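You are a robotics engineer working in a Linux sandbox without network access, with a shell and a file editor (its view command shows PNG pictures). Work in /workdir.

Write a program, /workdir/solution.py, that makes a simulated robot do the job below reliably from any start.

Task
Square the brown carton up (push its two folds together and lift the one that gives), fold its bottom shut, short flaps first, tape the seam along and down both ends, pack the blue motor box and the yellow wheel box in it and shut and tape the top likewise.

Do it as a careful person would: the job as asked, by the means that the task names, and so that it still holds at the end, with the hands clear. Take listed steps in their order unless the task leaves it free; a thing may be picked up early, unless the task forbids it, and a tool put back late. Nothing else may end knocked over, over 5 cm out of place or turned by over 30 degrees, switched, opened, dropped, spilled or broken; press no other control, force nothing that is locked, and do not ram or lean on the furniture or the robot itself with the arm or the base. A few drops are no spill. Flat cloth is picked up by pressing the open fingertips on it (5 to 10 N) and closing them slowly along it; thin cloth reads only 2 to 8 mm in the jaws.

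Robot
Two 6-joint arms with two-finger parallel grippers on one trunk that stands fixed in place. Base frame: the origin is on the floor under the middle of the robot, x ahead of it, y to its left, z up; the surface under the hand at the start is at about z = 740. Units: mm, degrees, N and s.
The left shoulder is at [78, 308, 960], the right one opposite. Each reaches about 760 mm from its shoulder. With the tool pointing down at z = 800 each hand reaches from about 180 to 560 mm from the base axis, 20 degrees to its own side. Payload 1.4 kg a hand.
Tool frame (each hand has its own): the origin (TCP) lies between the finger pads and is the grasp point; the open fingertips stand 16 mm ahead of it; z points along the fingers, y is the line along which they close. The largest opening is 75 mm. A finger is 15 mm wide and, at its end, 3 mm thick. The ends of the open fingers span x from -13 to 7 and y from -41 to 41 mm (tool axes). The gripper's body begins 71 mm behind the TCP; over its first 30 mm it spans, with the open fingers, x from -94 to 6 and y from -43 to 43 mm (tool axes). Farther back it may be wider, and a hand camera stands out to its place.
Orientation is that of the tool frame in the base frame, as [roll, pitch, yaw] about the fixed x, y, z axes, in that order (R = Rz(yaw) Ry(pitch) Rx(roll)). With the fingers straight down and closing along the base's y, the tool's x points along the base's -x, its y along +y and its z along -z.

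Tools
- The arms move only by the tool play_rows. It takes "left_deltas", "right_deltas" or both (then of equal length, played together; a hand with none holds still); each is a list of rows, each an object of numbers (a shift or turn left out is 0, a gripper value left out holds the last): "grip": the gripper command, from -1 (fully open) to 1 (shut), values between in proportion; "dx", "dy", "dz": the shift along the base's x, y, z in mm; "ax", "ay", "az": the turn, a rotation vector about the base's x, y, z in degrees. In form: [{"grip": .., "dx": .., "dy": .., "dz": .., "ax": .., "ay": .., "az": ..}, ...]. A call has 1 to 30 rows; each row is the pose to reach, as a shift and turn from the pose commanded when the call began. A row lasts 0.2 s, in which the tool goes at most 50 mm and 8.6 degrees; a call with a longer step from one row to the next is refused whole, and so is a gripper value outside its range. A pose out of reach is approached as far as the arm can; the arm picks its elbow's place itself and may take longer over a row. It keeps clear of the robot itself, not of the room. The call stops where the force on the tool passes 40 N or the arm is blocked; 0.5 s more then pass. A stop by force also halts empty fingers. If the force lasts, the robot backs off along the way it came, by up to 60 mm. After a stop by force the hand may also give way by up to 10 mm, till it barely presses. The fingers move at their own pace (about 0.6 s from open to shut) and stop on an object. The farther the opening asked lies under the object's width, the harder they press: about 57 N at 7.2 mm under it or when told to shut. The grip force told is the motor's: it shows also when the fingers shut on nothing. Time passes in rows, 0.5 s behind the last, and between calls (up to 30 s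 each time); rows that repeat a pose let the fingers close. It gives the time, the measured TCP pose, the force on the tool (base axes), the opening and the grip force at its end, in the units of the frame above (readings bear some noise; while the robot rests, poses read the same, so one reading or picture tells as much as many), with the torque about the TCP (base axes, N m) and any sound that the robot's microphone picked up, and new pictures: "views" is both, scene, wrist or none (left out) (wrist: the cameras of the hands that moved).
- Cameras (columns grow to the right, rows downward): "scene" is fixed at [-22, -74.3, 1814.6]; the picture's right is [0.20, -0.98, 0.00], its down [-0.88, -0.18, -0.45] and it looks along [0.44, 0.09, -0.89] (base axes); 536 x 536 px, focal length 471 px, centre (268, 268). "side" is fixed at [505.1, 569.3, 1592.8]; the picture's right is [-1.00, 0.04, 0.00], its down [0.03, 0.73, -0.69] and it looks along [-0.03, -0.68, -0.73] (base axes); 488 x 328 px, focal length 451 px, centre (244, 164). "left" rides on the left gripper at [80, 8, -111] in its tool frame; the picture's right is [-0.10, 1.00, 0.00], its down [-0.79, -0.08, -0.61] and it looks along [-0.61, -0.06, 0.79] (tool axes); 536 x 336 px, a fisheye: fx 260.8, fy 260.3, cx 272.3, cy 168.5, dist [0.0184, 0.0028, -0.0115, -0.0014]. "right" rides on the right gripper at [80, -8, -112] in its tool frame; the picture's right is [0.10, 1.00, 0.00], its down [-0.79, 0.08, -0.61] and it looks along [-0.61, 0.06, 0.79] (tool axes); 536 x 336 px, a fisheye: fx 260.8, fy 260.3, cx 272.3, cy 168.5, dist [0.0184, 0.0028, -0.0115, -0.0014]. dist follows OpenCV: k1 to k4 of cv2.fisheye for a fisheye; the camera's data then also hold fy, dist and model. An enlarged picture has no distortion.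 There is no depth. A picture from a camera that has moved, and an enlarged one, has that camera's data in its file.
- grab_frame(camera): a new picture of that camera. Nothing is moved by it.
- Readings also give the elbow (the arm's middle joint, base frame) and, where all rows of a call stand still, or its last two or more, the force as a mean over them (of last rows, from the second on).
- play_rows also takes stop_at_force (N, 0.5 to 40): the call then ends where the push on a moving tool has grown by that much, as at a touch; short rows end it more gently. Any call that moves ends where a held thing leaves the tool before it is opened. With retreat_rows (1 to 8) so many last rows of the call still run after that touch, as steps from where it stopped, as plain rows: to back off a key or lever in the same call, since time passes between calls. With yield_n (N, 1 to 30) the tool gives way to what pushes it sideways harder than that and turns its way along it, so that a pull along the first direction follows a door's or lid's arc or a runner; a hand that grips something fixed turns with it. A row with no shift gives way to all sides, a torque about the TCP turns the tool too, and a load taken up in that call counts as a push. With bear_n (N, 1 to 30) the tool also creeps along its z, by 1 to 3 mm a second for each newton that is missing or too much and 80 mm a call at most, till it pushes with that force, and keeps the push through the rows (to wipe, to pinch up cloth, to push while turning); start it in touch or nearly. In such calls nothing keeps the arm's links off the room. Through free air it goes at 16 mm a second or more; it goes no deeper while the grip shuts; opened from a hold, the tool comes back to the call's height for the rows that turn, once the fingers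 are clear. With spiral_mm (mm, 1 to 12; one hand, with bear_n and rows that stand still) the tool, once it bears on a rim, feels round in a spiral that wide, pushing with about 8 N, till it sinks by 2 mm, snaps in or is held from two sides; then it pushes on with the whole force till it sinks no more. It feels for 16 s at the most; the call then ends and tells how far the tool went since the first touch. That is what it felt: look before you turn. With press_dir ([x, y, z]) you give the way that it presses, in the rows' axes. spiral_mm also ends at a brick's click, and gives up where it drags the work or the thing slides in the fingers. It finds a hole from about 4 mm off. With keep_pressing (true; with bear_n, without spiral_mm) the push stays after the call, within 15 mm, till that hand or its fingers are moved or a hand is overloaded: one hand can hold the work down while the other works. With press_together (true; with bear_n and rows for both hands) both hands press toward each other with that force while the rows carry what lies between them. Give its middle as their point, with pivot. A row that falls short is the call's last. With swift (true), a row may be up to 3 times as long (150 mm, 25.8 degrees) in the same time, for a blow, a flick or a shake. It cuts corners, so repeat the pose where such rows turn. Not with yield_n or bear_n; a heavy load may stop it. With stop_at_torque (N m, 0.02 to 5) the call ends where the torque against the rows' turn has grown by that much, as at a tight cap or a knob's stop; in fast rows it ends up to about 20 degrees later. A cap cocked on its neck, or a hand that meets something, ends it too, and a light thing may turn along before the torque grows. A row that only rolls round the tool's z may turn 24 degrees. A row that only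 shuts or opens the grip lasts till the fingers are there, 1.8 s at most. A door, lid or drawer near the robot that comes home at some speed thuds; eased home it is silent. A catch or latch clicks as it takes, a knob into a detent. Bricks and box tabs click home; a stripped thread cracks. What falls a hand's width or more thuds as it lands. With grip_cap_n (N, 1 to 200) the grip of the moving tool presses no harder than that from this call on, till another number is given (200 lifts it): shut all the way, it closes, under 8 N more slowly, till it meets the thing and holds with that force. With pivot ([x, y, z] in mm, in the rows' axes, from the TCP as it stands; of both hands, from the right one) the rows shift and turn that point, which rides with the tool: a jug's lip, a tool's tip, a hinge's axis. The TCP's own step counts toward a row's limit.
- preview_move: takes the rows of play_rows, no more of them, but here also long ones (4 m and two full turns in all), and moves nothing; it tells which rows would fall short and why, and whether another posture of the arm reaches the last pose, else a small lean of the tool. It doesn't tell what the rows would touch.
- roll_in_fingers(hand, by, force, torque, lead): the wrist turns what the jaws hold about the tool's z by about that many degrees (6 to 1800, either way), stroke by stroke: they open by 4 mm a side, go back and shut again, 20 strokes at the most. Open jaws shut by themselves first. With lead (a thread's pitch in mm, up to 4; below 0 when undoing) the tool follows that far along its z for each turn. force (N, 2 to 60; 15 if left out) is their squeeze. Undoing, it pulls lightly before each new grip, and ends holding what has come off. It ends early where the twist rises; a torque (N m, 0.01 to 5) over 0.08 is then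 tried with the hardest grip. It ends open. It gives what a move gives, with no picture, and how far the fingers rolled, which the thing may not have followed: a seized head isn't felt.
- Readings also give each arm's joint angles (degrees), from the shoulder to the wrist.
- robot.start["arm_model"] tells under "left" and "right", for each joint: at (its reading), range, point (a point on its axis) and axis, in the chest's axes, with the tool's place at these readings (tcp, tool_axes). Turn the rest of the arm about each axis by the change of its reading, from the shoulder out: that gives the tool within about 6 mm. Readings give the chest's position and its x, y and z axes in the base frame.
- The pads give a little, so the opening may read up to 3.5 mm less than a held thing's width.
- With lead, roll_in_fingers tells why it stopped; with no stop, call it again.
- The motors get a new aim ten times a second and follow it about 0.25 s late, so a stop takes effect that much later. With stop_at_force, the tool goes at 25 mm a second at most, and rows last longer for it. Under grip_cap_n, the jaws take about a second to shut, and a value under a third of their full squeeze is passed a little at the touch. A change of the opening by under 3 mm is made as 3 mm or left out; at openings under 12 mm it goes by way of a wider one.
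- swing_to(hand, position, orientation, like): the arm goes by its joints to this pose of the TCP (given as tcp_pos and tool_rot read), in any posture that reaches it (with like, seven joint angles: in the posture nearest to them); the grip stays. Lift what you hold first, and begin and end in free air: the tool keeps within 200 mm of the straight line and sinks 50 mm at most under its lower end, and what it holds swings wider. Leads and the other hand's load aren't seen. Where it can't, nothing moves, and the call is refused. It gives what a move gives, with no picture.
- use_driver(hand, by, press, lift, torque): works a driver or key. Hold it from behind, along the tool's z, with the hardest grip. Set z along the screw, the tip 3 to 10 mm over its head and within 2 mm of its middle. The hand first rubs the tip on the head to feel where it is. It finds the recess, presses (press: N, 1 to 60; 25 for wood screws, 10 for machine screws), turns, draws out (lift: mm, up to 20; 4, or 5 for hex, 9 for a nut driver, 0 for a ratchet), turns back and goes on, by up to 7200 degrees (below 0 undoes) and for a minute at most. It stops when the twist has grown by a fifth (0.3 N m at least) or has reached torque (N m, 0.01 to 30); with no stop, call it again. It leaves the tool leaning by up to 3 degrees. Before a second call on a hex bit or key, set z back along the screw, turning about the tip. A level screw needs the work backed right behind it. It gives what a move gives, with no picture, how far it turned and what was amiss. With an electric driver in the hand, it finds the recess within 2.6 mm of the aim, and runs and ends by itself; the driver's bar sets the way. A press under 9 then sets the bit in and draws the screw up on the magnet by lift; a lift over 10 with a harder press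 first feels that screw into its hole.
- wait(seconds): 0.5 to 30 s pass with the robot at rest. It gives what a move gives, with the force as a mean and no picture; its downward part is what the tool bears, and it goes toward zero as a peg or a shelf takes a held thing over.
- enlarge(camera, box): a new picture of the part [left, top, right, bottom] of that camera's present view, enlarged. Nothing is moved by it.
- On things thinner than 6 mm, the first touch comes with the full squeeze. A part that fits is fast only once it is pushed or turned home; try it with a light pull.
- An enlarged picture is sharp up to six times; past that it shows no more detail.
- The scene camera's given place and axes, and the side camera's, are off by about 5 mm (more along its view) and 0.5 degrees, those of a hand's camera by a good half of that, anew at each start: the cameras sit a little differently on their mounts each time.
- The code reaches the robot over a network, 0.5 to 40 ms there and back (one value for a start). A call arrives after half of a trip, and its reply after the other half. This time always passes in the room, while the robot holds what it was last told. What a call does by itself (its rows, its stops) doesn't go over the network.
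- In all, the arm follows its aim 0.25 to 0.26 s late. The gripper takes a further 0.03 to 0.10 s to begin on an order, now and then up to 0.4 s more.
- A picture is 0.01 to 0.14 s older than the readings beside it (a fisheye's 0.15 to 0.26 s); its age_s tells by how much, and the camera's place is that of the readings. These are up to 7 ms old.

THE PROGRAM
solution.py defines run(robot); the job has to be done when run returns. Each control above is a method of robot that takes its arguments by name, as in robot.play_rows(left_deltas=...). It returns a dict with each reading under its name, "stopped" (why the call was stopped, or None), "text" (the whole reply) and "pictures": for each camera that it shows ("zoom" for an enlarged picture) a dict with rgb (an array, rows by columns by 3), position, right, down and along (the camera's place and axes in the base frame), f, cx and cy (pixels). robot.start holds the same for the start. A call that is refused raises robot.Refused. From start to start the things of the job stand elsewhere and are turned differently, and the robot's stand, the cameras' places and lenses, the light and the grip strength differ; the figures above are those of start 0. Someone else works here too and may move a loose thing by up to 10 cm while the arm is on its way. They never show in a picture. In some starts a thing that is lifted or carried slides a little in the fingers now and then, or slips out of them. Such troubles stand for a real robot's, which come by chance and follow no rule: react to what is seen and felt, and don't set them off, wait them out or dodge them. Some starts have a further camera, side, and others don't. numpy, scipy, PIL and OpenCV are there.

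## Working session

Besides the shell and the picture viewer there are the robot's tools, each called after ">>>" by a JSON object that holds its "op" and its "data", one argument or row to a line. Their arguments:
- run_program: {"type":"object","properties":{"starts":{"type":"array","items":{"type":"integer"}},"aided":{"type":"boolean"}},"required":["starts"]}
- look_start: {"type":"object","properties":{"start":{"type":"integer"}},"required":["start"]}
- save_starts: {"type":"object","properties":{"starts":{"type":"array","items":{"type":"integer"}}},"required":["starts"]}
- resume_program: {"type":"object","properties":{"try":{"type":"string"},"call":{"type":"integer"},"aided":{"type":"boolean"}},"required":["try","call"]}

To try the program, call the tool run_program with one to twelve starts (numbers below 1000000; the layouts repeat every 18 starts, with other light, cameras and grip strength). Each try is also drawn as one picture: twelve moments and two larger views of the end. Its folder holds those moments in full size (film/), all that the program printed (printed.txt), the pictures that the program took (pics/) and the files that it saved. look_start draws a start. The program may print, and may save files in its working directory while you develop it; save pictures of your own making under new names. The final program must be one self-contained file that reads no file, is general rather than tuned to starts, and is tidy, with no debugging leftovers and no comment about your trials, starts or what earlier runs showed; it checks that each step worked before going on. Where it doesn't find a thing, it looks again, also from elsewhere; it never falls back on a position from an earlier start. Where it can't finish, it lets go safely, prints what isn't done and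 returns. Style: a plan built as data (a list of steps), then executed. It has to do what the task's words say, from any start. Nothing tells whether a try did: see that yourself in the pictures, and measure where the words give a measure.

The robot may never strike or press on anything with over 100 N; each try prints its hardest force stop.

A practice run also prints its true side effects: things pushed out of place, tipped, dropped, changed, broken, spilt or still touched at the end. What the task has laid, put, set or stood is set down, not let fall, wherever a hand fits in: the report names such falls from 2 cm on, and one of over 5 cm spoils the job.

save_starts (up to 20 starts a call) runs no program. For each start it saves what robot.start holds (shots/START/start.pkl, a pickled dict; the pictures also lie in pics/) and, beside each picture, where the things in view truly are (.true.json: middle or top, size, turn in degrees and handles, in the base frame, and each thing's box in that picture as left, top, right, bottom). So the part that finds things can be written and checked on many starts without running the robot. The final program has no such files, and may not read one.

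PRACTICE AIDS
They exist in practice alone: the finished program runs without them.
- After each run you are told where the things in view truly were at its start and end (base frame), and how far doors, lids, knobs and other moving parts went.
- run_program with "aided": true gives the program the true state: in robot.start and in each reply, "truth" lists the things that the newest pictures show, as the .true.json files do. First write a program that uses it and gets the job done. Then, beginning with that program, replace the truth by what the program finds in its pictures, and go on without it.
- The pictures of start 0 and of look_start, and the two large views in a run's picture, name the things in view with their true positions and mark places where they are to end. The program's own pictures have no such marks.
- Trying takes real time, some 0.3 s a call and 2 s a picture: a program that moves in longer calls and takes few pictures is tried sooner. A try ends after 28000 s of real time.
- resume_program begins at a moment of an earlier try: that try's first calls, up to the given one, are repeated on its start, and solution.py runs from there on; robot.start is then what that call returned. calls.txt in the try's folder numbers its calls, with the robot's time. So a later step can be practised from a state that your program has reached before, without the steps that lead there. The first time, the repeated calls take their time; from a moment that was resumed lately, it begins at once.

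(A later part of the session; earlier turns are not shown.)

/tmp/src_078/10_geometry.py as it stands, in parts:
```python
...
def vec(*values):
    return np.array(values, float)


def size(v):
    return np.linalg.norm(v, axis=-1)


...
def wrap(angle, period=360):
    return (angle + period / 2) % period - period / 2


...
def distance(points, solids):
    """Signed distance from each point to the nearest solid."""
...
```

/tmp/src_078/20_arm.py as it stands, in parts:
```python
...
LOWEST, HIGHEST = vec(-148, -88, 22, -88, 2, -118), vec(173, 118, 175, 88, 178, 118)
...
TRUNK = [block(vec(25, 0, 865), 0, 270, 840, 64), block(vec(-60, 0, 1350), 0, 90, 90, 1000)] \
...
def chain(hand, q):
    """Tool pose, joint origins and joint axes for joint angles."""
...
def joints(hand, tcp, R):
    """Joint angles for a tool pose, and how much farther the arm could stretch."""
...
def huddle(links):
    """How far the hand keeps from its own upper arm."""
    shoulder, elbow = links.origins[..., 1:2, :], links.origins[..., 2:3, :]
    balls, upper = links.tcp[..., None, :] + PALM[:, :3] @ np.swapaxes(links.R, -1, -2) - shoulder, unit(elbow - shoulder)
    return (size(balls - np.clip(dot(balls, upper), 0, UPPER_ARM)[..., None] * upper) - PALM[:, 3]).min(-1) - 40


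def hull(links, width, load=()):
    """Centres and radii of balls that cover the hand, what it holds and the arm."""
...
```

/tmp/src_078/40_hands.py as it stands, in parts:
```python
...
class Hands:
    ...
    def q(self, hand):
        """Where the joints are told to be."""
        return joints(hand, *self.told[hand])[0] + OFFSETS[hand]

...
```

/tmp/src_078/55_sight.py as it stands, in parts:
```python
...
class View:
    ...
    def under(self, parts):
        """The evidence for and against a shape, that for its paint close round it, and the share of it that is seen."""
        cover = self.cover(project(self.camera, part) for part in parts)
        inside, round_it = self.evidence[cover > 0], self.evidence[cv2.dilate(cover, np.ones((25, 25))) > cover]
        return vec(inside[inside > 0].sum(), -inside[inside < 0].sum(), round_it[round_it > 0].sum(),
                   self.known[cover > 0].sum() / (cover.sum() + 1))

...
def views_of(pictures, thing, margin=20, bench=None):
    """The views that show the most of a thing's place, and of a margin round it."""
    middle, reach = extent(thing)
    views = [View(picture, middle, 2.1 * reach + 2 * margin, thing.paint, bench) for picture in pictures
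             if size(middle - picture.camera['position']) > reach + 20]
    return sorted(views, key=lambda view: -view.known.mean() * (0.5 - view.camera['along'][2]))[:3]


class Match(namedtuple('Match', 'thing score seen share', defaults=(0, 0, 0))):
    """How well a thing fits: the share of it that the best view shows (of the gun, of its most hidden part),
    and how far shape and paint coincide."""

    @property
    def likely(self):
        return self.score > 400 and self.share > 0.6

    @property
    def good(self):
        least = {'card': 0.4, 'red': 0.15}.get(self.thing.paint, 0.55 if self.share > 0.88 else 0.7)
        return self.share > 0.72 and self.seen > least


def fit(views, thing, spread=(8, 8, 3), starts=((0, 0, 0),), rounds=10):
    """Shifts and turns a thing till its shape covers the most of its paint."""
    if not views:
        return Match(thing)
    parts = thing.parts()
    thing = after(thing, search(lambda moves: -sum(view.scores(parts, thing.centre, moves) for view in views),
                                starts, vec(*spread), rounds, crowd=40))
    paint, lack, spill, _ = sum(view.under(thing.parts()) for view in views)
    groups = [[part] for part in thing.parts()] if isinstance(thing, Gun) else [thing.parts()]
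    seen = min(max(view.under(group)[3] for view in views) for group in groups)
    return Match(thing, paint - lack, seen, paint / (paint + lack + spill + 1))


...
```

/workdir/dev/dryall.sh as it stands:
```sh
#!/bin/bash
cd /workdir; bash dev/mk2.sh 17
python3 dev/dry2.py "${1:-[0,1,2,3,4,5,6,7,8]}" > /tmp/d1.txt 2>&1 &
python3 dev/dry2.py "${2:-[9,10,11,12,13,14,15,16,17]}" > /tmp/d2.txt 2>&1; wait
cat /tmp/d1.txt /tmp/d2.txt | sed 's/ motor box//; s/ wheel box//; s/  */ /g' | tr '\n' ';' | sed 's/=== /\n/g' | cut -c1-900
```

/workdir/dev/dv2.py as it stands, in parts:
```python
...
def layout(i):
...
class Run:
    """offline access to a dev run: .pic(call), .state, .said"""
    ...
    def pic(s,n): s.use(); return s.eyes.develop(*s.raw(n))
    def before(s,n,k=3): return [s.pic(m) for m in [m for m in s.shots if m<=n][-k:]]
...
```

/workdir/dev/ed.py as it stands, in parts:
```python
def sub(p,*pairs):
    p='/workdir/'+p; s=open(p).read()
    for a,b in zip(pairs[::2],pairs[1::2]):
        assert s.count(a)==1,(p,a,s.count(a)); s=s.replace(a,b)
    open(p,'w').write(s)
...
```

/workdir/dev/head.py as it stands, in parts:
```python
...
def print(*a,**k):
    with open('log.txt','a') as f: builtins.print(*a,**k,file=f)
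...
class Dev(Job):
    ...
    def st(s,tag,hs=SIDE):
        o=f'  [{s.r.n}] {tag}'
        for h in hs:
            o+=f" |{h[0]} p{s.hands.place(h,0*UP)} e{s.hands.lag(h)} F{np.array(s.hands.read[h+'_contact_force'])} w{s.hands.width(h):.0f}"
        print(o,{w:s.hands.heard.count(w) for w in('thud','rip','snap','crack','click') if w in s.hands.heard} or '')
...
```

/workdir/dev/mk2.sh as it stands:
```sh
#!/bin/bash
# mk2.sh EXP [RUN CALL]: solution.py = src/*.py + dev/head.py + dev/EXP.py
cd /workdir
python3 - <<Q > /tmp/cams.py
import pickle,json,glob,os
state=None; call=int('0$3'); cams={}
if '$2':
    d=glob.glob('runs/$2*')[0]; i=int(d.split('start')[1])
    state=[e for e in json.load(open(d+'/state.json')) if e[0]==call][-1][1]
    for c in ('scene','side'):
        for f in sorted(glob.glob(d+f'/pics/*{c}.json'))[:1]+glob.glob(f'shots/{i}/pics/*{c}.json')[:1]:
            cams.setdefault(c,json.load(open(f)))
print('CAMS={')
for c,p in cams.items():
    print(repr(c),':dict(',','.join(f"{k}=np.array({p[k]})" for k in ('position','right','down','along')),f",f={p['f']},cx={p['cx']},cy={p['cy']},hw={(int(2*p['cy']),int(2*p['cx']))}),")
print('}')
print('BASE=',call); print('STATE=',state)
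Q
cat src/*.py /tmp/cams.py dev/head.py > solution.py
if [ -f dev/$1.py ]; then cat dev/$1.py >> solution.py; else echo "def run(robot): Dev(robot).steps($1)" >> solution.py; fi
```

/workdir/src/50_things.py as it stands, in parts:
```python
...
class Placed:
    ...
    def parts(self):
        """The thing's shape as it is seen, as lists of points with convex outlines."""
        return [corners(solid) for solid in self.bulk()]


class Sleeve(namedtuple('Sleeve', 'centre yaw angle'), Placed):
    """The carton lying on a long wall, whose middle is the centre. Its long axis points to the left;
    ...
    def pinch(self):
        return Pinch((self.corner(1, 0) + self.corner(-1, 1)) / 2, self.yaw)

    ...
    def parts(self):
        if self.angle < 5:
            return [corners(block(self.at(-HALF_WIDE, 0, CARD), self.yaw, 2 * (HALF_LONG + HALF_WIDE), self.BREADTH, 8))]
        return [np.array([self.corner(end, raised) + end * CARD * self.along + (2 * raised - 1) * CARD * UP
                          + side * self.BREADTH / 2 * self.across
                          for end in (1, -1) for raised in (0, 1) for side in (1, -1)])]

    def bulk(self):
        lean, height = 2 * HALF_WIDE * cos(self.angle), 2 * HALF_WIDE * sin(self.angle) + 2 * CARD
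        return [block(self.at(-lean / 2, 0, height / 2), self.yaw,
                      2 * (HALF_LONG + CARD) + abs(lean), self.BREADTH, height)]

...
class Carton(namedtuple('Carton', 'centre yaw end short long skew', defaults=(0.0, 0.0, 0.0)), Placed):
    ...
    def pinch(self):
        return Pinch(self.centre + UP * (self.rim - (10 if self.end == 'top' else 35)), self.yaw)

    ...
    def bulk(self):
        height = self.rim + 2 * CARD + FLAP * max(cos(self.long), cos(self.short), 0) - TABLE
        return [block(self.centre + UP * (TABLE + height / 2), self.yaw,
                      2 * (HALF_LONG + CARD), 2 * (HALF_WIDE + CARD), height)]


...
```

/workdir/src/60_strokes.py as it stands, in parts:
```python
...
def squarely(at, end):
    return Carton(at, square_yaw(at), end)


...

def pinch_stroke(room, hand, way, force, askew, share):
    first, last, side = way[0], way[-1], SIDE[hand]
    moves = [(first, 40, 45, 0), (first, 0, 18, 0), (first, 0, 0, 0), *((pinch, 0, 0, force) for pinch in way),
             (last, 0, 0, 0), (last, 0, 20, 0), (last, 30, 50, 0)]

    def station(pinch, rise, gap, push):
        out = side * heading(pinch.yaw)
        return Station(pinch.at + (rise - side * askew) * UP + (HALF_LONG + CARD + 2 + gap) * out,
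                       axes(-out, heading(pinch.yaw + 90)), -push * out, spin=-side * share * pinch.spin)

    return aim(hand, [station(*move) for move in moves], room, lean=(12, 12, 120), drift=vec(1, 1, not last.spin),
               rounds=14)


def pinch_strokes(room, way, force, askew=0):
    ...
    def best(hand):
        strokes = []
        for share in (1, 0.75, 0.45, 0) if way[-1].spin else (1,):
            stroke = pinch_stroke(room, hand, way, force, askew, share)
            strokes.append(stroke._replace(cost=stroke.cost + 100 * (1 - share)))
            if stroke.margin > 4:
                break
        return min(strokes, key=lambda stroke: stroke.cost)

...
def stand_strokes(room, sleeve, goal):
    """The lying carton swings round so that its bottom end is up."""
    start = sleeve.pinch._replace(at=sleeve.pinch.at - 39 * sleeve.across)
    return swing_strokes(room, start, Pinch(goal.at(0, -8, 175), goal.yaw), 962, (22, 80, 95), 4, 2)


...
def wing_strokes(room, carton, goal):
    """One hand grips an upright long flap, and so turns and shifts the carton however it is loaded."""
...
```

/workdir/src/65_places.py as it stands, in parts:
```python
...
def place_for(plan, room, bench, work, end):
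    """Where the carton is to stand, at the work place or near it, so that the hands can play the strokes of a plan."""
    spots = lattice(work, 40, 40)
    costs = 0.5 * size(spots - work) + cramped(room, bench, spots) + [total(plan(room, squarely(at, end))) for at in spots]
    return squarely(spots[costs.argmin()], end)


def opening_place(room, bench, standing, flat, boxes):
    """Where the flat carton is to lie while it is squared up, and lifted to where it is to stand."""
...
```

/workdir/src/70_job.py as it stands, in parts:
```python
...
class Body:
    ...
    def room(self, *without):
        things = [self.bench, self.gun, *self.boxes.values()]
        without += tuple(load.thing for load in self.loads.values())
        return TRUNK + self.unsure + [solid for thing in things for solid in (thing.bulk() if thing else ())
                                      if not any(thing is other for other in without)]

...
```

```bash
cd /workdir; cat > /tmp/g1.py <<'E'
exec(open('/workdir/dev/dv2.py').read())
rows=[]
for d in sorted(glob.glob('/workdir/runs/072_*'))+glob.glob('/workdir/runs/078_*'):
    R=Run(d); bench=R.cal['bench']
    for n,t,m,tr in R.said:
        if m.thing.paint!='red' or tr is None: continue
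        pics=[R.pic([j for j in R.shots if j<=n][-1])] if not t.startswith('seek') else R.before(n,4)
        views=views_of(pics,m.thing,bench=bench)
        if not views: continue
        h=m.thing.parts()[0]
        U=np.array([v.under([h]) for v in views]); p,l=U[:,:2].sum(0)
        hub=max(v.under([m.thing.parts()[1]])[3] for v in views)
        e=size(m.thing.centre-tr.centre); ey=abs(wrap(m.thing.yaw-tr.yaw))
        if e>7 or ey>4 or U[:,3].max()<0.35 or p/(p+l+1)<0.7: print(d[-2:],n,t[:4],'err %3.0f %3.0f'%(e,ey),'handle seen %.2f paint %4.0f lack %4.0f sh %.2f'%(U[:,3].max(),p,l,p/(p+l+1)),'hub %.2f share %.2f'%(hub,m.share))
        rows.append(p/(p+l+1))
print(len(rows),np.percentile(rows,[5,10,25,50]))
E
python3 /tmp/g1.py > /tmp/g1.txt 2>&1 &
cat > /tmp/s1.py <<'E'
exec(open('/workdir/dev/dv2.py').read())
for i,O,W in ((10,(453,110,94),(468,-40)),(11,(489,149,97),(444,-16)),(14,(423,71,95),(468,-64))):
    bench,flat,gun,boxes=layout(i); room=TRUNK+bench.bulk()+gun.bulk()
    print(i,'gun',gun.centre,gun.yaw,'flat',flat.centre,flat.yaw)
    sl=Sleeve(vec(*O[:2],0),O[2],92); st=stand_strokes(room,sl,squarely(vec(*W,0),'bottom'))
    for h,s in st.items():
        print(h,round(s.margin),round(s.cost)); print(np.round(s.q[[0,2,3,4,5,6,7,9]]))
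        links=chain(h,s.q); c,r=hull(links,0); print('far',np.round((distance(c,room)-r).min(-1)),'stretch',np.round(joints(h,links.tcp,links.R)[1]))
E
python3 /tmp/s1.py; wait; cat /tmp/g1.txt
```

```text
10 gun [  41. -460.    0.] -35.0 flat [ 329. -138.    0.] 45.0
left -11 205
[[ -25.   49.   93.   93.   16. -123.]
 [ -18.   46.  104.   63.   11. -101.]
 [ -17.   46.  104.   63.   10. -101.]
 [ -17.   43.   99.   71.   10.  -79.]
 [ -18.   41.   91.   84.   11.  -24.]
 [   5.   40.   96.    7.   11.   65.]
 [   5.   46.   98.   -2.   11.   65.]
 [   2.   47.   94.   12.   10.   54.]]
far [-11.  16.  31.  33.  20.   6.  18.  48.  47.  39.   5.] stretch [118. 136. 152. 153. 136. 113. 128. 134. 135. 122.  87.]
right 2 43
[[ 12.  29. 134. -44.  19. -55.]
 [ 20.  42. 133. -67.  26. -43.]
 [ 20.  42. 134. -70.  25. -41.]
 [ 19.  33. 131. -60.  25. -18.]
 [ 16.  26. 120. -41.  23.  40.]
 [ -6.  24. 121. -28.  11.  41.]
 [ -7.  33. 124. -43.  11.  45.]
 [-10.  34. 125. -44.   8.  45.]]
far [57. 53. 52. 51. 54. 57. 59. 44. 42. 31. 23.] stretch [260. 259. 257. 258. 248. 205. 211. 222. 225. 223. 201.]
11 gun [  31. -442.    0.] -47.0 flat [ 285. -114.    0.] 50.0
left -6 290
[[-32.  62.  90.  89.  21.  57.]
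 [-25.  64.  95.  70.  17.  69.]
 [-25.  64.  94.  72.  18.  68.]
 [-25.  57.  95.  78.  19.  67.]
 [-24.  45.  94.  93.  19.  67.]
 [  1.  33. 107.  42.  12. 117.]
 [  1.  41. 106.  38.  12. 114.]
 [ -2.  47.  97.  62.  13.  94.]]
far [ 1. 21. 34. 33. 30. 27. 57. 57. 57. 57. 36.] stretch [109. 115. 124. 121. 126. 123. 161. 160. 153. 130. 105.]
right 2 31
[[ 14.  45. 102. -24.  14.   1.]
 [ 19.  53. 103. -47.  21.  14.]
 [ 20.  53. 104. -50.  22.  16.]
 [ 19.  49. 103. -46.  22.  39.]
 [ 18.  43. 103. -41.  22.  98.]
 [ -4.  29. 129. -43.  12. 102.]
 [ -4.  40. 130. -58.  12. 105.]
 [ -7.  41. 130. -58.   9. 105.]]
far [54. 54. 52. 52. 52. 52. 57. 46. 44. 32. 24.] stretch [145. 148. 150. 153. 148. 147. 241. 244. 245. 243. 230.]
14 gun [   6. -495.    0.] -35.0 flat [ 293. -173.    0.] 45.0
left -1 119
[[-21.  38. 110.  72.  12. -99.]
 [-13.  33. 130.   9.   8. -50.]
 [-13.  33. 132.   5.   7. -47.]
 [-13.  28. 128.  12.   6. -24.]
 [-14.  22. 124.  27.   6.  30.]
 [  8.  43. 104. -29.  12. 100.]
 [  8.  51. 105. -42.  12. 104.]
 [  5.  52. 106. -49.   9. 108.]]
far [-1. 11. 23. 26. 15.  7.  3. 40. 40. 36.  8.] stretch [172. 208. 244. 249. 237. 220. 153. 155. 157. 157. 155.]
right -1 53
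[[  6.  24. 143. -42.  13. -65.]
 [ 14.  40. 143. -74.  20. -49.]
 [ 15.  40. 143. -76.  19. -47.]
 [ 14.  29. 141. -63.  19. -24.]
 [ 11.  20. 129. -41.  17.  33.]
 [-10.  23. 124. -29.   9.  38.]
 [-10.  32. 127. -46.   9.  42.]
 [-14.  34. 128. -57.   6.  49.]]
far [59. 55. 54. 54. 56. 61. 59. 40. 38. 27. 27.] stretch [293. 297. 296. 296. 287. 239. 222. 234. 237. 237. 231.]
40 296 tape err   1   1 handle seen 0.18 paint  353 lack   15 sh 0.96 hub 1.00 share 0.92
40 303 tape err   1   1 handle seen 0.19 paint  387 lack   12 sh 0.97 hub 1.00 share 0.93
41 70 seek err   1   0 handle seen 0.00 paint    0 lack    0 sh 0.00 hub 0.84 share 0.89
41 305 tape err   7   2 handle seen 0.90 paint 1400 lack  147 sh 0.90 hub 1.00 share 0.94
41 343 tape err   7   1 handle seen 0.88 paint 1248 lack   34 sh 0.97 hub 0.65 share 0.97
41 573 tape err   7   1 handle seen 0.90 paint 1303 lack   38 sh 0.97 hub 0.66 share 0.97
41 621 tape err   7   2 handle seen 0.93 paint 1624 lack  148 sh 0.92 hub 0.99 share 0.94
47 70 seek err  11   6 handle seen 0.00 paint    0 lack    0 sh 0.00 hub 0.00 share 0.90
47 74 seek err  10  11 handle seen 0.12 paint   15 lack  169 sh 0.08 hub 0.97 share 0.88
47 78 seek err  18   1 handle seen 0.25 paint  110 lack  477 sh 0.19 hub 0.98 share 0.86
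47 82 seek err  15   6 handle seen 0.18 paint   55 lack  545 sh 0.09 hub 0.98 share 0.87
47 86 seek err  15   6 handle seen 0.18 paint   55 lack  545 sh 0.09 hub 0.98 share 0.87
47 90 seek err  15   6 handle seen 0.18 paint   54 lack  554 sh 0.09 hub 0.98 share 0.87
47 94 seek err  10  20 handle seen 0.04 paint    0 lack  120 sh 0.00 hub 0.98 share 0.92
47 665 tape err  12  18 handle seen 0.00 paint    0 lack    0 sh 0.00 hub 0.69 share 0.99
47 669 seek err   5   1 handle seen 0.00 paint    0 lack    0 sh 0.00 hub 0.68 share 0.99
47 673 seek err   5  11 handle seen 0.00 paint    0 lack    0 sh 0.00 hub 0.94 share 0.92
47 677 seek err   4  13 handle seen 0.00 paint    0 lack    0 sh 0.00 hub 0.94 share 0.92
47 681 seek err   9  21 handle seen 0.00 paint    0 lack    0 sh 0.00 hub 0.99 share 0.92
47 685 seek err   9  21 handle seen 0.00 paint    0 lack    0 sh 0.00 hub 0.99 share 0.92
47 689 seek err   0   7 handle seen 0.09 paint    5 lack  144 sh 0.04 hub 0.99 share 0.90
47 692 tape err  13  22 handle seen 0.00 paint    0 lack    0 sh 0.00 hub 0.74 share 0.99
47 696 seek err  13  14 handle seen 0.00 paint    0 lack    0 sh 0.00 hub 0.72 share 0.99
47 700 seek err   8  18 handle seen 0.00 paint    0 lack    3 sh 0.00 hub 0.99 share 0.91
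47 704 seek err   4  14 handle seen 0.02 paint    0 lack   25 sh 0.00 hub 0.98 share 0.91
47 708 seek err   6  17 handle seen 0.01 paint    0 lack   13 sh 0.00 hub 0.99 share 0.92
47 712 seek err   6  17 handle seen 0.01 paint    0 lack   13 sh 0.00 hub 0.99 share 0.92
47 716 seek err   9  20 handle seen 0.00 paint    0 lack    3 sh 0.00 hub 0.98 share 0.91
47 719 tape err  12  19 handle seen 0.00 paint    0 lack    0 sh 0.00 hub 0.75 share 0.99
47 723 seek err  11  11 handle seen 0.00 paint    0 lack    0 sh 0.00 hub 0.73 share 0.99
47 728 seek err   7  12 handle seen 0.00 paint    0 lack    0 sh 0.00 hub 0.95 share 0.93
47 732 seek err   4  11 handle seen 0.00 paint    0 lack    0 sh 0.00 hub 0.94 share 0.91
47 736 seek err   5  15 handle seen 0.01 paint    0 lack   13 sh 0.00 hub 0.98 share 0.91
47 740 seek err   5  15 handle seen 0.01 paint    0 lack   13 sh 0.00 hub 0.98 share 0.91
47 744 seek err  48  84 handle seen 0.00 paint    0 lack    0 sh 0.00 hub 0.98 share 0.90
47 748 seek err  48  84 handle seen 0.00 paint    0 lack    0 sh 0.00 hub 0.98 share 0.90
47 752 seek err  48  84 handle seen 0.00 paint    0 lack    0 sh 0.00 hub 0.98 share 0.90
47 756 seek err  48  84 handle seen 0.00 paint    0 lack    0 sh 0.00 hub 0.98 share 0.90
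47 773 tape err  10  16 handle seen 0.00 paint    0 lack    0 sh 0.00 hub 0.74 share 0.99
47 777 seek err   9   7 handle seen 0.00 paint    0 lack    0 sh 0.00 hub 0.74 share 0.99
47 781 seek err   9  17 handle seen 0.00 paint    0 lack    4 sh 0.00 hub 0.99 share 0.91
47 785 seek err   5  14 handle seen 0.02 paint    0 lack   30 sh 0.00 hub 0.98 share 0.91
47 789 seek err  46  85 handle seen 0.00 paint    0 lack    1 sh 0.00 hub 0.99 share 0.92
47 793 seek err  46  85 handle seen 0.00 paint    0 lack    1 sh 0.00 hub 0.99 share 0.92
47 797 seek err  48  85 handle seen 0.00 paint    0 lack    0 sh 0.00 hub 0.98 share 0.91
47 801 seek err  48  84 handle seen 0.00 paint    0 lack    0 sh 0.00 hub 0.98 share 0.91
47 805 seek err  48  84 handle seen 0.00 paint    0 lack    0 sh 0.00 hub 0.98 share 0.91
47 809 seek err  48  84 handle seen 0.00 paint    0 lack    0 sh 0.00 hub 0.98 share 0.91
47 826 tape err   8  13 handle seen 0.00 paint    0 lack    0 sh 0.00 hub 0.73 share 0.99
47 830 seek err  10   8 handle seen 0.00 paint    0 lack    0 sh 0.00 hub 0.72 share 0.99
47 834 seek err   2  11 handle seen 0.00 paint    0 lack    0 sh 0.00 hub 0.94 share 0.90
47 838 seek err   2  12 handle seen 0.00 paint    0 lack    0 sh 0.00 hub 0.94 share 0.92
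47 842 seek err   3  14 handle seen 0.00 paint    0 lack    2 sh 0.00 hub 0.97 share 0.93
47 846 seek err   3  14 handle seen 0.00 paint    0 lack    2 sh 0.00 hub 0.97 share 0.93
47 850 seek err   5  16 handle seen 0.00 paint    0 lack    3 sh 0.00 hub 0.98 share 0.89
47 854 seek err   5  15 handle seen 0.04 paint    0 lack   64 sh 0.00 hub 0.98 share 0.89
47 858 seek err  48  86 handle seen 0.00 paint    0 lack    1 sh 0.00 hub 0.98 share 0.89
47 862 seek err  48  86 handle seen 0.00 paint    0 lack    1 sh 0.00 hub 0.98 share 0.89
47 880 tape err  10  16 handle seen 0.00 paint    0 lack    0 sh 0.00 hub 0.73 share 0.99
47 884 seek err  17  21 handle seen 0.00 paint    0 lack    0 sh 0.00 hub 0.71 share 0.99
47 889 seek err   8  18 handle seen 0.00 paint    0 lack    0 sh 0.00 hub 0.98 share 0.91
47 893 seek err   4  14 handle seen 0.02 paint    0 lack   25 sh 0.00 hub 0.98 share 0.91
47 897 seek err  47  85 handle seen 0.01 paint    0 lack    8 sh 0.00 hub 0.99 share 0.91
47 901 seek err  47  85 handle seen 0.01 paint    0 lack    8 sh 0.00 hub 0.99 share 0.91
47 905 seek err  47  84 handle seen 0.00 paint    0 lack    0 sh 0.00 hub 0.98 share 0.90
47 909 seek err  47  83 handle seen 0.00 paint    0 lack    0 sh 0.00 hub 0.98 share 0.90
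47 913 seek err  47  83 handle seen 0.00 paint    0 lack    0 sh 0.00 hub 0.97 share 0.90
47 917 seek err  47  83 handle seen 0.00 paint    0 lack    0 sh 0.00 hub 0.97 share 0.90
47 935 tape err   8  14 handle seen 0.00 paint    0 lack    0 sh 0.00 hub 0.74 share 0.99
47 939 seek err  19  24 handle seen 0.00 paint    0 lack    0 sh 0.00 hub 0.72 share 0.99
47 944 seek err   8  18 handle seen 0.00 paint    0 lack    0 sh 0.00 hub 0.98 share 0.91
47 948 seek err   7  19 handle seen 0.00 paint    0 lack    0 sh 0.00 hub 0.98 share 0.92
47 952 seek err  47  86 handle seen 0.02 paint    0 lack   20 sh 0.00 hub 0.99 share 0.92
47 956 seek err  47  86 handle seen 0.02 paint    0 lack   20 sh 0.00 hub 0.99 share 0.92
47 960 seek err  48  86 handle seen 0.00 paint    0 lack    0 sh 0.00 hub 0.98 share 0.90
47 964 seek err  49  87 handle seen 0.00 paint    0 lack    0 sh 0.00 hub 0.98 share 0.90
47 968 seek err   2  10 handle seen 0.09 paint    1 lack  133 sh 0.01 hub 0.98 share 0.89
47 971 tape err   6   6 handle seen 0.00 paint    0 lack    0 sh 0.00 hub 0.69 share 1.00
47 975 seek err  15  18 handle seen 0.00 paint    0 lack    0 sh 0.00 hub 0.68 share 0.99
47 979 seek err   1   7 handle seen 0.00 paint    0 lack    0 sh 0.00 hub 0.86 share 0.90
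47 983 seek err   1   7 handle seen 0.00 paint    0 lack    0 sh 0.00 hub 0.87 share 0.92
47 987 seek err   2  11 handle seen 0.01 paint    0 lack   16 sh 0.00 hub 0.97 share 0.93
47 991 seek err   2  11 handle seen 0.01 paint    0 lack   16 sh 0.00 hub 0.97 share 0.93
47 995 seek err   1   7 handle seen 0.11 paint    7 lack  247 sh 0.03 hub 0.98 share 0.89
47 1003 tape err   7   2 handle seen 0.92 paint 1658 lack  192 sh 0.90 hub 1.00 share 0.94
47 1448 tape err   8   2 handle seen 0.94 paint 1924 lack  158 sh 0.92 hub 1.00 share 0.94
47 1455 tape err  10  10 handle seen 0.00 paint    0 lack    0 sh 0.00 hub 0.61 share 0.99
47 1459 seek err  13  14 handle seen 0.00 paint    0 lack    0 sh 0.00 hub 0.61 share 0.99
47 1464 seek err   4   2 handle seen 0.00 paint    0 lack    0 sh 0.00 hub 0.90 share 0.90
47 1468 seek err   5   0 handle seen 0.00 paint    0 lack    0 sh 0.00 hub 0.88 share 0.90
47 1472 seek err  44  79 handle seen 0.01 paint    0 lack   16 sh 0.00 hub 0.94 share 0.89
47 1476 seek err  44  79 handle seen 0.01 paint    0 lack   16 sh 0.00 hub 0.94 share 0.89
47 1480 seek err  45  78 handle seen 0.00 paint    0 lack    4 sh 0.00 hub 0.94 share 0.89
47 1484 seek err  45  78 handle seen 0.00 paint    0 lack    1 sh 0.00 hub 0.94 share 0.89
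47 1488 seek err  45  78 handle seen 0.00 paint    0 lack    0 sh 0.00 hub 0.94 share 0.89
47 1492 seek err  45  78 handle seen 0.00 paint    0 lack    0 sh 0.00 hub 0.94 share 0.89
47 1509 tape err  21  31 handle seen 0.04 paint    0 lack   32 sh 0.00 hub 0.88 share 0.97
47 1512 tape err  26  35 handle seen 0.00 paint    0 lack    0 sh 0.00 hub 0.58 share 0.99
47 1516 seek err  79 170 handle seen 0.01 paint    0 lack   20 sh 0.00 hub 0.56 share 0.99
47 1520 seek err  17  19 handle seen 0.00 paint    0 lack    4 sh 0.00 hub 0.66 share 0.94
47 1524 seek err  13  11 handle seen 0.00 paint    0 lack    3 sh 0.00 hub 0.77 share 0.94
47 1528 seek err   5   1 handle seen 0.00 paint    0 lack    0 sh 0.00 hub 0.89 share 0.94
47 1532 seek err   5   1 handle seen 0.00 paint    0 lack    0 sh 0.00 hub 0.89 share 0.94
47 1536 seek err   5   1 handle seen 0.00 paint    0 lack    0 sh 0.00 hub 0.89 share 0.92
47 1540 seek err   1   7 handle seen 0.01 paint    0 lack   11 sh 0.00 hub 0.95 share 0.88
47 1543 tape err   6   1 handle seen 0.00 paint    0 lack    0 sh 0.00 hub 0.60 share 0.99
47 1547 seek err  79 176 handle seen 0.01 paint    0 lack   13 sh 0.00 hub 0.55 share 0.99
47 1551 seek err   8   7 handle seen 0.00 paint    0 lack    0 sh 0.00 hub 0.79 share 0.92
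47 1555 seek err  10   9 handle seen 0.00 paint    0 lack    3 sh 0.00 hub 0.80 share 0.90
47 1559 seek err   8   5 handle seen 0.00 paint    0 lack    5 sh 0.00 hub 0.85 share 0.90
47 1563 seek err   8   5 handle seen 0.00 paint    0 lack    5 sh 0.00 hub 0.85 share 0.90
47 1567 seek err   2   6 handle seen 0.00 paint    0 lack    0 sh 0.00 hub 0.85 share 0.89
47 1571 seek err   2   5 handle seen 0.02 paint    0 lack   28 sh 0.00 hub 0.95 share 0.87
47 1575 seek err   2   5 handle seen 0.02 paint    0 lack   30 sh 0.00 hub 0.95 share 0.87
47 1579 seek err   2   5 handle seen 0.02 paint    0 lack   30 sh 0.00 hub 0.95 share 0.87
47 1596 tape err   6   7 handle seen 0.00 paint    0 lack    0 sh 0.00 hub 0.58 share 0.99
47 1600 seek err  79 170 handle seen 0.00 paint    0 lack    4 sh 0.00 hub 0.55 share 0.99
47 1604 seek err   4   2 handle seen 0.00 paint    0 lack    0 sh 0.00 hub 0.66 share 0.95
47 1608 seek err  12  11 handle seen 0.00 paint    0 lack    4 sh 0.00 hub 0.77 share 0.93
47 1612 seek err   4   2 handle seen 0.00 paint    0 lack    0 sh 0.00 hub 0.89 share 0.93
47 1616 seek err   4   2 handle seen 0.00 paint    0 lack    0 sh 0.00 hub 0.89 share 0.93
47 1620 seek err   5   1 handle seen 0.00 paint    0 lack    0 sh 0.00 hub 0.89 share 0.92
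47 1624 seek err   1   9 handle seen 0.00 paint    0 lack    4 sh 0.00 hub 0.95 share 0.87
47 1628 seek err   5   1 handle seen 0.07 paint    0 lack   80 sh 0.00 hub 0.95 share 0.88
47 1632 seek err   5   1 handle seen 0.07 paint    0 lack   80 sh 0.00 hub 0.95 share 0.88
47 1650 tape err   9  14 handle seen 0.00 paint    0 lack    0 sh 0.00 hub 0.58 share 0.99
47 1654 seek err  79 173 handle seen 0.00 paint    0 lack    5 sh 0.00 hub 0.54 share 0.99
47 1658 seek err   6   4 handle seen 0.00 paint    0 lack    0 sh 0.00 hub 0.77 share 0.93
47 1662 seek err   3   2 handle seen 0.00 paint    0 lack    0 sh 0.00 hub 0.77 share 0.92
47 1666 seek err   1   8 handle seen 0.00 paint    0 lack    0 sh 0.00 hub 0.93 share 0.91
47 1670 seek err   1   8 handle seen 0.00 paint    0 lack    0 sh 0.00 hub 0.93 share 0.91
47 1674 seek err   2   9 handle seen 0.00 paint    0 lack    0 sh 0.00 hub 0.92 share 0.89
47 1678 seek err  46  81 handle seen 0.04 paint    0 lack   53 sh 0.00 hub 0.94 share 0.88
47 1682 seek err  46  81 handle seen 0.02 paint    0 lack   13 sh 0.00 hub 0.94 share 0.88
47 1686 seek err  46  81 handle seen 0.02 paint    0 lack   13 sh 0.00 hub 0.94 share 0.88
47 1703 tape err   6   4 handle seen 0.00 paint    0 lack    0 sh 0.00 hub 0.60 share 1.00
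47 1707 seek err  79 176 handle seen 0.01 paint    0 lack   27 sh 0.00 hub 0.57 share 0.98
47 1711 seek err   8   7 handle seen 0.00 paint    0 lack    0 sh 0.00 hub 0.72 share 0.95
47 1715 seek err  12  12 handle seen 0.01 paint    0 lack   11 sh 0.00 hub 0.77 share 0.92
47 1719 seek err  46  81 handle seen 0.02 paint    0 lack   18 sh 0.00 hub 0.94 share 0.91
47 1723 seek err  46  81 handle seen 0.02 paint    0 lack   18 sh 0.00 hub 0.94 share 0.91
47 1727 seek err  47  82 handle seen 0.03 paint    0 lack   22 sh 0.00 hub 0.93 share 0.91
47 1731 seek err   2   5 handle seen 0.02 paint    0 lack   28 sh 0.00 hub 0.94 share 0.90
60 570 tape err   4   0 handle seen 0.28 paint  551 lack   32 sh 0.94 hub 1.00 share 0.92
60 577 tape err   3   1 handle seen 0.29 paint  597 lack   33 sh 0.95 hub 1.00 share 0.93
62 71 seek err   1   0 handle seen 0.21 paint  598 lack   21 sh 0.96 hub 0.98 share 0.86
67 713 tape err   2   1 handle seen 0.19 paint  377 lack   18 sh 0.95 hub 1.00 share 0.90
67 720 tape err   1   0 handle seen 0.22 paint  439 lack   17 sh 0.96 hub 1.00 share 0.90
69 70 seek err   1   1 handle seen 0.09 paint  138 lack  116 sh 0.54 hub 1.00 share 0.90
69 314 tape err   1   1 handle seen 0.12 paint  216 lack   46 sh 0.82 hub 1.00 share 0.91
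69 667 tape err   2   0 handle seen 0.15 paint  291 lack   37 sh 0.89 hub 1.00 share 0.92
69 671 seek err  55  91 handle seen 0.40 paint  156 lack  859 sh 0.15 hub 1.00 share 0.86
69 674 tape err  28  43 handle seen 0.11 paint    0 lack   85 sh 0.00 hub 1.00 share 0.90
69 678 seek err   3   3 handle seen 0.21 paint  709 lack   68 sh 0.91 hub 1.00 share 0.91
69 681 tape err   1   0 handle seen 0.15 paint  331 lack    9 sh 0.97 hub 1.00 share 0.92
69 698 tape err   2   1 handle seen 0.12 paint  231 lack   24 sh 0.90 hub 1.00 share 0.92
69 702 seek err   7   9 handle seen 0.06 paint   94 lack  160 sh 0.37 hub 1.00 share 0.86
260 [0. 0. 0. 0.]
```

```bash
cd /workdir; python3 - <<'E'
import sys; sys.path.insert(0,'dev')
from ed import *
sub('src/55_sight.py','''    """How well a thing fits: the share of it that the best view shows (of the gun, of its most hidden part),
    and how far shape and paint coincide."""''','''    """How well a thing fits: how much of it is seen, and how far shape and paint coincide. Of the gun, it is
    the handle that has to be seen, since the hub does not tell how it is turned."""''',
"{'card': 0.4, 'red': 0.15}","{'card': 0.4, 'red': 0.6}",
'''    groups = [[part] for part in thing.parts()] if isinstance(thing, Gun) else [thing.parts()]
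    seen = min(max(view.under(group)[3] for view in views) for group in groups)
''','''    seen = max(view.under(thing.parts())[3] for view in views)
    if isinstance(thing, Gun):
        red, other, _, _ = sum(view.under(thing.parts()[:1]) for view in views)
        seen = red / (red + other + 40)
''')
sub('src/60_strokes.py','def pinch_stroke(room, hand, way, force, askew, share):','def pinch_stroke(room, hand, way, force, askew, share, lean):',
"lean=(12, 12, 120), drift=vec(1, 1, not last.spin),\n               rounds=14)","lean=(lean, lean, 120),\n               drift=vec(1, 1, not last.spin), rounds=14)",
'''        for share in (1, 0.75, 0.45, 0) if way[-1].spin else (1,):
            stroke = pinch_stroke(room, hand, way, force, askew, share)
            strokes.append(stroke._replace(cost=stroke.cost + 100 * (1 - share)))
''','''        for lean, share in itertools.product((12, 16), (1, 0.75, 0.45, 0) if way[-1].spin else (1,)):
            stroke = pinch_stroke(room, hand, way, force, askew, share, lean)
            strokes.append(stroke._replace(cost=stroke.cost + 100 * (1 - share) + 12 * (lean - 12)))
''')
E
cat > /tmp/s1.py <<'E'
exec(open('/workdir/dev/dv2.py').read())
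for i,O,W in ((10,(453,110,94),(468,-40)),(11,(489,149,97),(444,-16)),(14,(423,71,95),(468,-64))):
    bench,flat,gun,boxes=layout(i); room=TRUNK+bench.bulk()+gun.bulk()
    sl=Sleeve(vec(*O[:2],0),O[2],92); start=sl.pinch._replace(at=sl.pinch.at-39*sl.across); goal=squarely(vec(*W,0),'bottom')
    ways=[]
    _p=pinch_strokes
    def pinch_strokes(room,way,f,a=0): ways.append(way)
    stand_strokes(room,sl,goal); pinch_strokes=_p
    for lean in (12,14,16):
        print(i,lean,[(round(s.margin),round(s.cost)) for s in (pinch_stroke(room,'left',ways[0],4,2,sh,lean) for sh in (1,.75,.45,0))])
    s=stand_strokes(room,sl,goal)['left']; links=chain('left',s.q); c,r=hull(links,0)
    k=np.array([(distance(c[0],[x])-r).min() for x in room]); j=k.argmin(); print(' nearest solid',j,k[j],'ball',(distance(c[0],[room[j]])-r).argmin(),len(r))
    t=time.time(); W_=vec(*W,0); st=place_for(short_strokes,TRUNK+bench.bulk(),bench,W_,'bottom'); op=opening_place(room,bench,st,flat,[])
    print(' now',st.centre,op.centre,op.yaw,{h:(round(s.margin),round(s.cost)) for h,s in stand_strokes(room,op._replace(angle=92),st).items()},time.time()-t)
E
python3 /tmp/s1.py
```

```text
10 12 [(-11, 205), (-11, 217), (-12, 207), (-5, 136)]
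10 14 [(-2, 91), (-2, 97), (-3, 84), (-2, 71)]
10 16 [(4, 62), (-1, 72), (5, 52), (7, 38)]
 nearest solid 7 8.05023193359375 ball 48 52
 now [468. -40.   0.] [453. 110.   0.] 94.20543506955025 {'left': (4, 108), 'right': (2, 43)} 42.59691500663757
11 12 [(-17, 507), (-17, 513), (-17, 511), (-6, 190)]
11 14 [(-6, 167), (-6, 160), (-6, 143), (0, 80)]
11 16 [(-5, 92), (-5, 81), (2, 64), (4, 46)]
 nearest solid 7 5.1668701171875 ball 47 52
 now [444. -16.   0.] [489. 149.   0.] 97.45689976431865 {'left': (-4, 128), 'right': (2, 31)} 36.09831953048706
14 12 [(-1, 119), (0, 121), (-4, 129), (-10, 153)]
14 14 [(2, 90), (0, 91), (-1, 105), (5, 47)]
14 16 [(0, 72), (4, 68), (-1, 68), (8, 32)]
 nearest solid 7 -0.87445068359375 ball 47 52
 now [468. -64.   0.] [423.  71.   0.] 94.68925521997802 {'left': (1, 120), 'right': (-1, 53)} 45.26547574996948
```

```bash
cd /workdir; bash dev/dryall.sh '[4,6]' '[11,13]'
```

```text
start 4; 2 packer [18, 40]; 2 W [ 348. -184.] 121 -60 O [333. 41.] 92 left [332. -72.] F [0. 0.] [0. 0.]; 3 hop yellow ('left', 180, 0, 0, 0, 0) [300. 325.] 6; 6 margins {'l': (10, 38), 'r': (-1, 80)}; 7 margins {'l': (1, 42), 'r': (2, 27)}; 8 couple_strokes; 9 beside margin 20; 10 couple_strokes; 11 pack blue ('left', 180, 0, -14, 0, 0); 11 margins {'l': (-1, 65)}; 12 pack yellow ('left', 180, 0, 0, 0, 0); 13 flap_strokes; 13 margins {'l': (12, 4), 'r': (2, 28)}; 14 wing_strokes; 15 beside margin 24; 15 margins {'r': (0, 28)};dry 136 s, robot 913 s;
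start 6; 2 packer [500, 38]; 2 W [ 504. -136.] 140 -38 O [ 474. -151.] 74 right [ 496. -160.] F [0. 0.] [0. 0.]; 3 hop yellow ('right', 0, -36, 0, 0, 0) [ 150. -725.] 102; 3 hop blue ('right', 180, -45, 0, 0, 0) [ -25. -575.] -47; 7 margins {'l': (-1, 129), 'r': (2, 26)}; 8 couple_strokes; 9 beside margin 24; 10 couple_strokes; 11 pack blue ('right', 180, -8, 0, 0, 0); 12 pack yellow ('right', 0, -8, 0, 0, 0); 13 flap_strokes; 13 margins {'l': (8, 21), 'r': (2, 27)}; 14 couple_strokes; 15 beside margin 24;dry 105 s, robot 882 s;
start 11; 2 packer [204, 32]; 2 W [444. -16.] 145 -38 O [489. 149.] 97 right [428. -32.] F [0. 0.] [0. 0.]; 3 hop yellow ('right', 180, -27, 0, 0, 0) [ 225. -600.] -61; 3 hop blue ('right', 0, -27, 0, 0, 0) [ 150. -725.] 102; 6 margins {'l': (-4, 128), 'r': (2, 31)}; TROUBLE 6 stand it with its bottom up the hands cannot reach there ;dry 98 s, robot 170 s;
start 13; 2 packer [25, 222]; 2 W [420. -28.] 142 -60 O [390. 77.] 95 left [396. -12.] F [0. 0.] [0. 0.]; 3 hop yellow ('left', 180, -18, 0, 0, 0) [475. 375.] 10; 7 margins {'l': (2, 26), 'r': (2, 28)}; 8 wing_strokes; 9 beside margin 20; 10 couple_strokes; 11 pack blue ('left', 0, 0, -14, 0, 0); 11 margins {'l': (-3, 85)}; 12 pack yellow ('left', 180, 0, 0, 0, 0); 13 flap_strokes; 13 margins {'l': (13, 3), 'r': (2, 27)}; 14 wing_strokes; 15 beside margin 24; 15 margins {'r': (0, 20)};dry 130 s, robot 834 s;
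```

```bash
cd /workdir; cat > /tmp/s2.py <<'E'
exec(open('/workdir/dev/dv2.py').read())
_aim=aim; L=[]
def aim(hand,st,*a,**k):
    s=_aim(hand,st,*a,**k); L.append((hand,s,st)); return s
for i,W,y,end in ((6,(504,-136),140,'top'),(6,(504,-136),140,'bottom'),(4,(348,-184),121,'bottom'),(0,(468,-52),139,'bottom'),(0,(468,-52),139,'top')):
    bench,flat,gun,boxes=layout(i); room=TRUNK+bench.bulk(); L.clear()
    c=squarely(vec(*W,0),end)._replace(short=80); wing_strokes(room,c,c._replace(yaw=y))
    H=[(h,*o) for h in 'lr' for o in itertools.product((1,-1),(0,-45,45),(1,-1))]
    print(i,end)
    for k in np.argsort([s.cost for _,s,_ in L])[:3]:
        h,s,st=L[k]; links=chain(h,s.q); cc,r=hull(links,0)
        print('  ',H[k],round(s.margin),round(s.cost),'slack',np.round(np.minimum(s.q-LOWEST,HIGHEST-s.q).min(0)),'str',np.round(joints(h,links.tcp,links.R)[1].min()),'far',np.round((distance(cc,room)-r).min()),'hud',np.round(huddle(links).min()))
E
python3 /tmp/s2.py
```

```text
6 top
   ('r', -1, 45, -1) -3 101 slack [140.  75.  17.  -3.  78.  -1.] str 12.0 far 44.0 hud 123.0
   ('r', -1, 0, -1) -4 173 slack [142.  79.  25.  -4.  85.  -3.] str 21.0 far 47.0 hud 123.0
   ('r', -1, -45, 1) -6 278 slack [154.  74.  15.  -6.  81.  -5.] str 11.0 far 56.0 hud 124.0
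6 bottom
   ('r', -1, -45, -1) -34 2748 slack [144.  70.  -8. -34.  82.  -6.] str 0.0 far 45.0 hud 76.0
   ('r', -1, 0, -1) -29 2823 slack [142.  70.  -8. -29.  86.  -3.] str 0.0 far 44.0 hud 83.0
   ('r', -1, 0, 1) -30 2825 slack [151.  70.  -8. -30.  88.  -8.] str 0.0 far 52.0 hud 87.0
4 bottom
   ('r', -1, 45, -1) -13 300 slack [132.  77.  49. -13.  75.  29.] str 63.0 far 65.0 hud 94.0
   ('r', -1, 0, -1) -14 382 slack [135.  77.  55. -14.  80.  21.] str 76.0 far 66.0 hud 90.0
   ('l', -1, 45, 1) -11 416 slack [103.  68.  -8.  -9.  60.  69.] str 0.0 far 43.0 hud 94.0
0 bottom
   ('l', -1, 45, 1) -5 100 slack [121.  74.  -1.  -5.  58.  62.] str 1.0 far 42.0 hud 99.0
   ('l', -1, 0, 1) -20 979 slack [122.  65.  -8.  -9.  60.  68.] str 0.0 far 41.0 hud 98.0
   ('r', -1, 45, -1) -39 2889 slack [131.  71.  -8. -39.  70.  11.] str 0.0 far 41.0 hud 83.0
0 top
   ('l', -1, 45, 1) 12 7 slack [121.  77.  24.  14.  65.  63.] str 20.0 far 43.0 hud 141.0
   ('l', -1, 0, 1) 10 8 slack [122.  74.  21.  23.  60.  68.] str 16.0 far 42.0 hud 166.0
   ('r', -1, 0, -1) -2 44 slack [132.  80.  26.  -2.  81.  10.] str 23.0 far 44.0 hud 126.0
```

```bash
cd /workdir
rm -rf /tmp/src_079; cp -r src /tmp/src_079; bash dev/mk2.sh 17
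```

```text
(no output)
```

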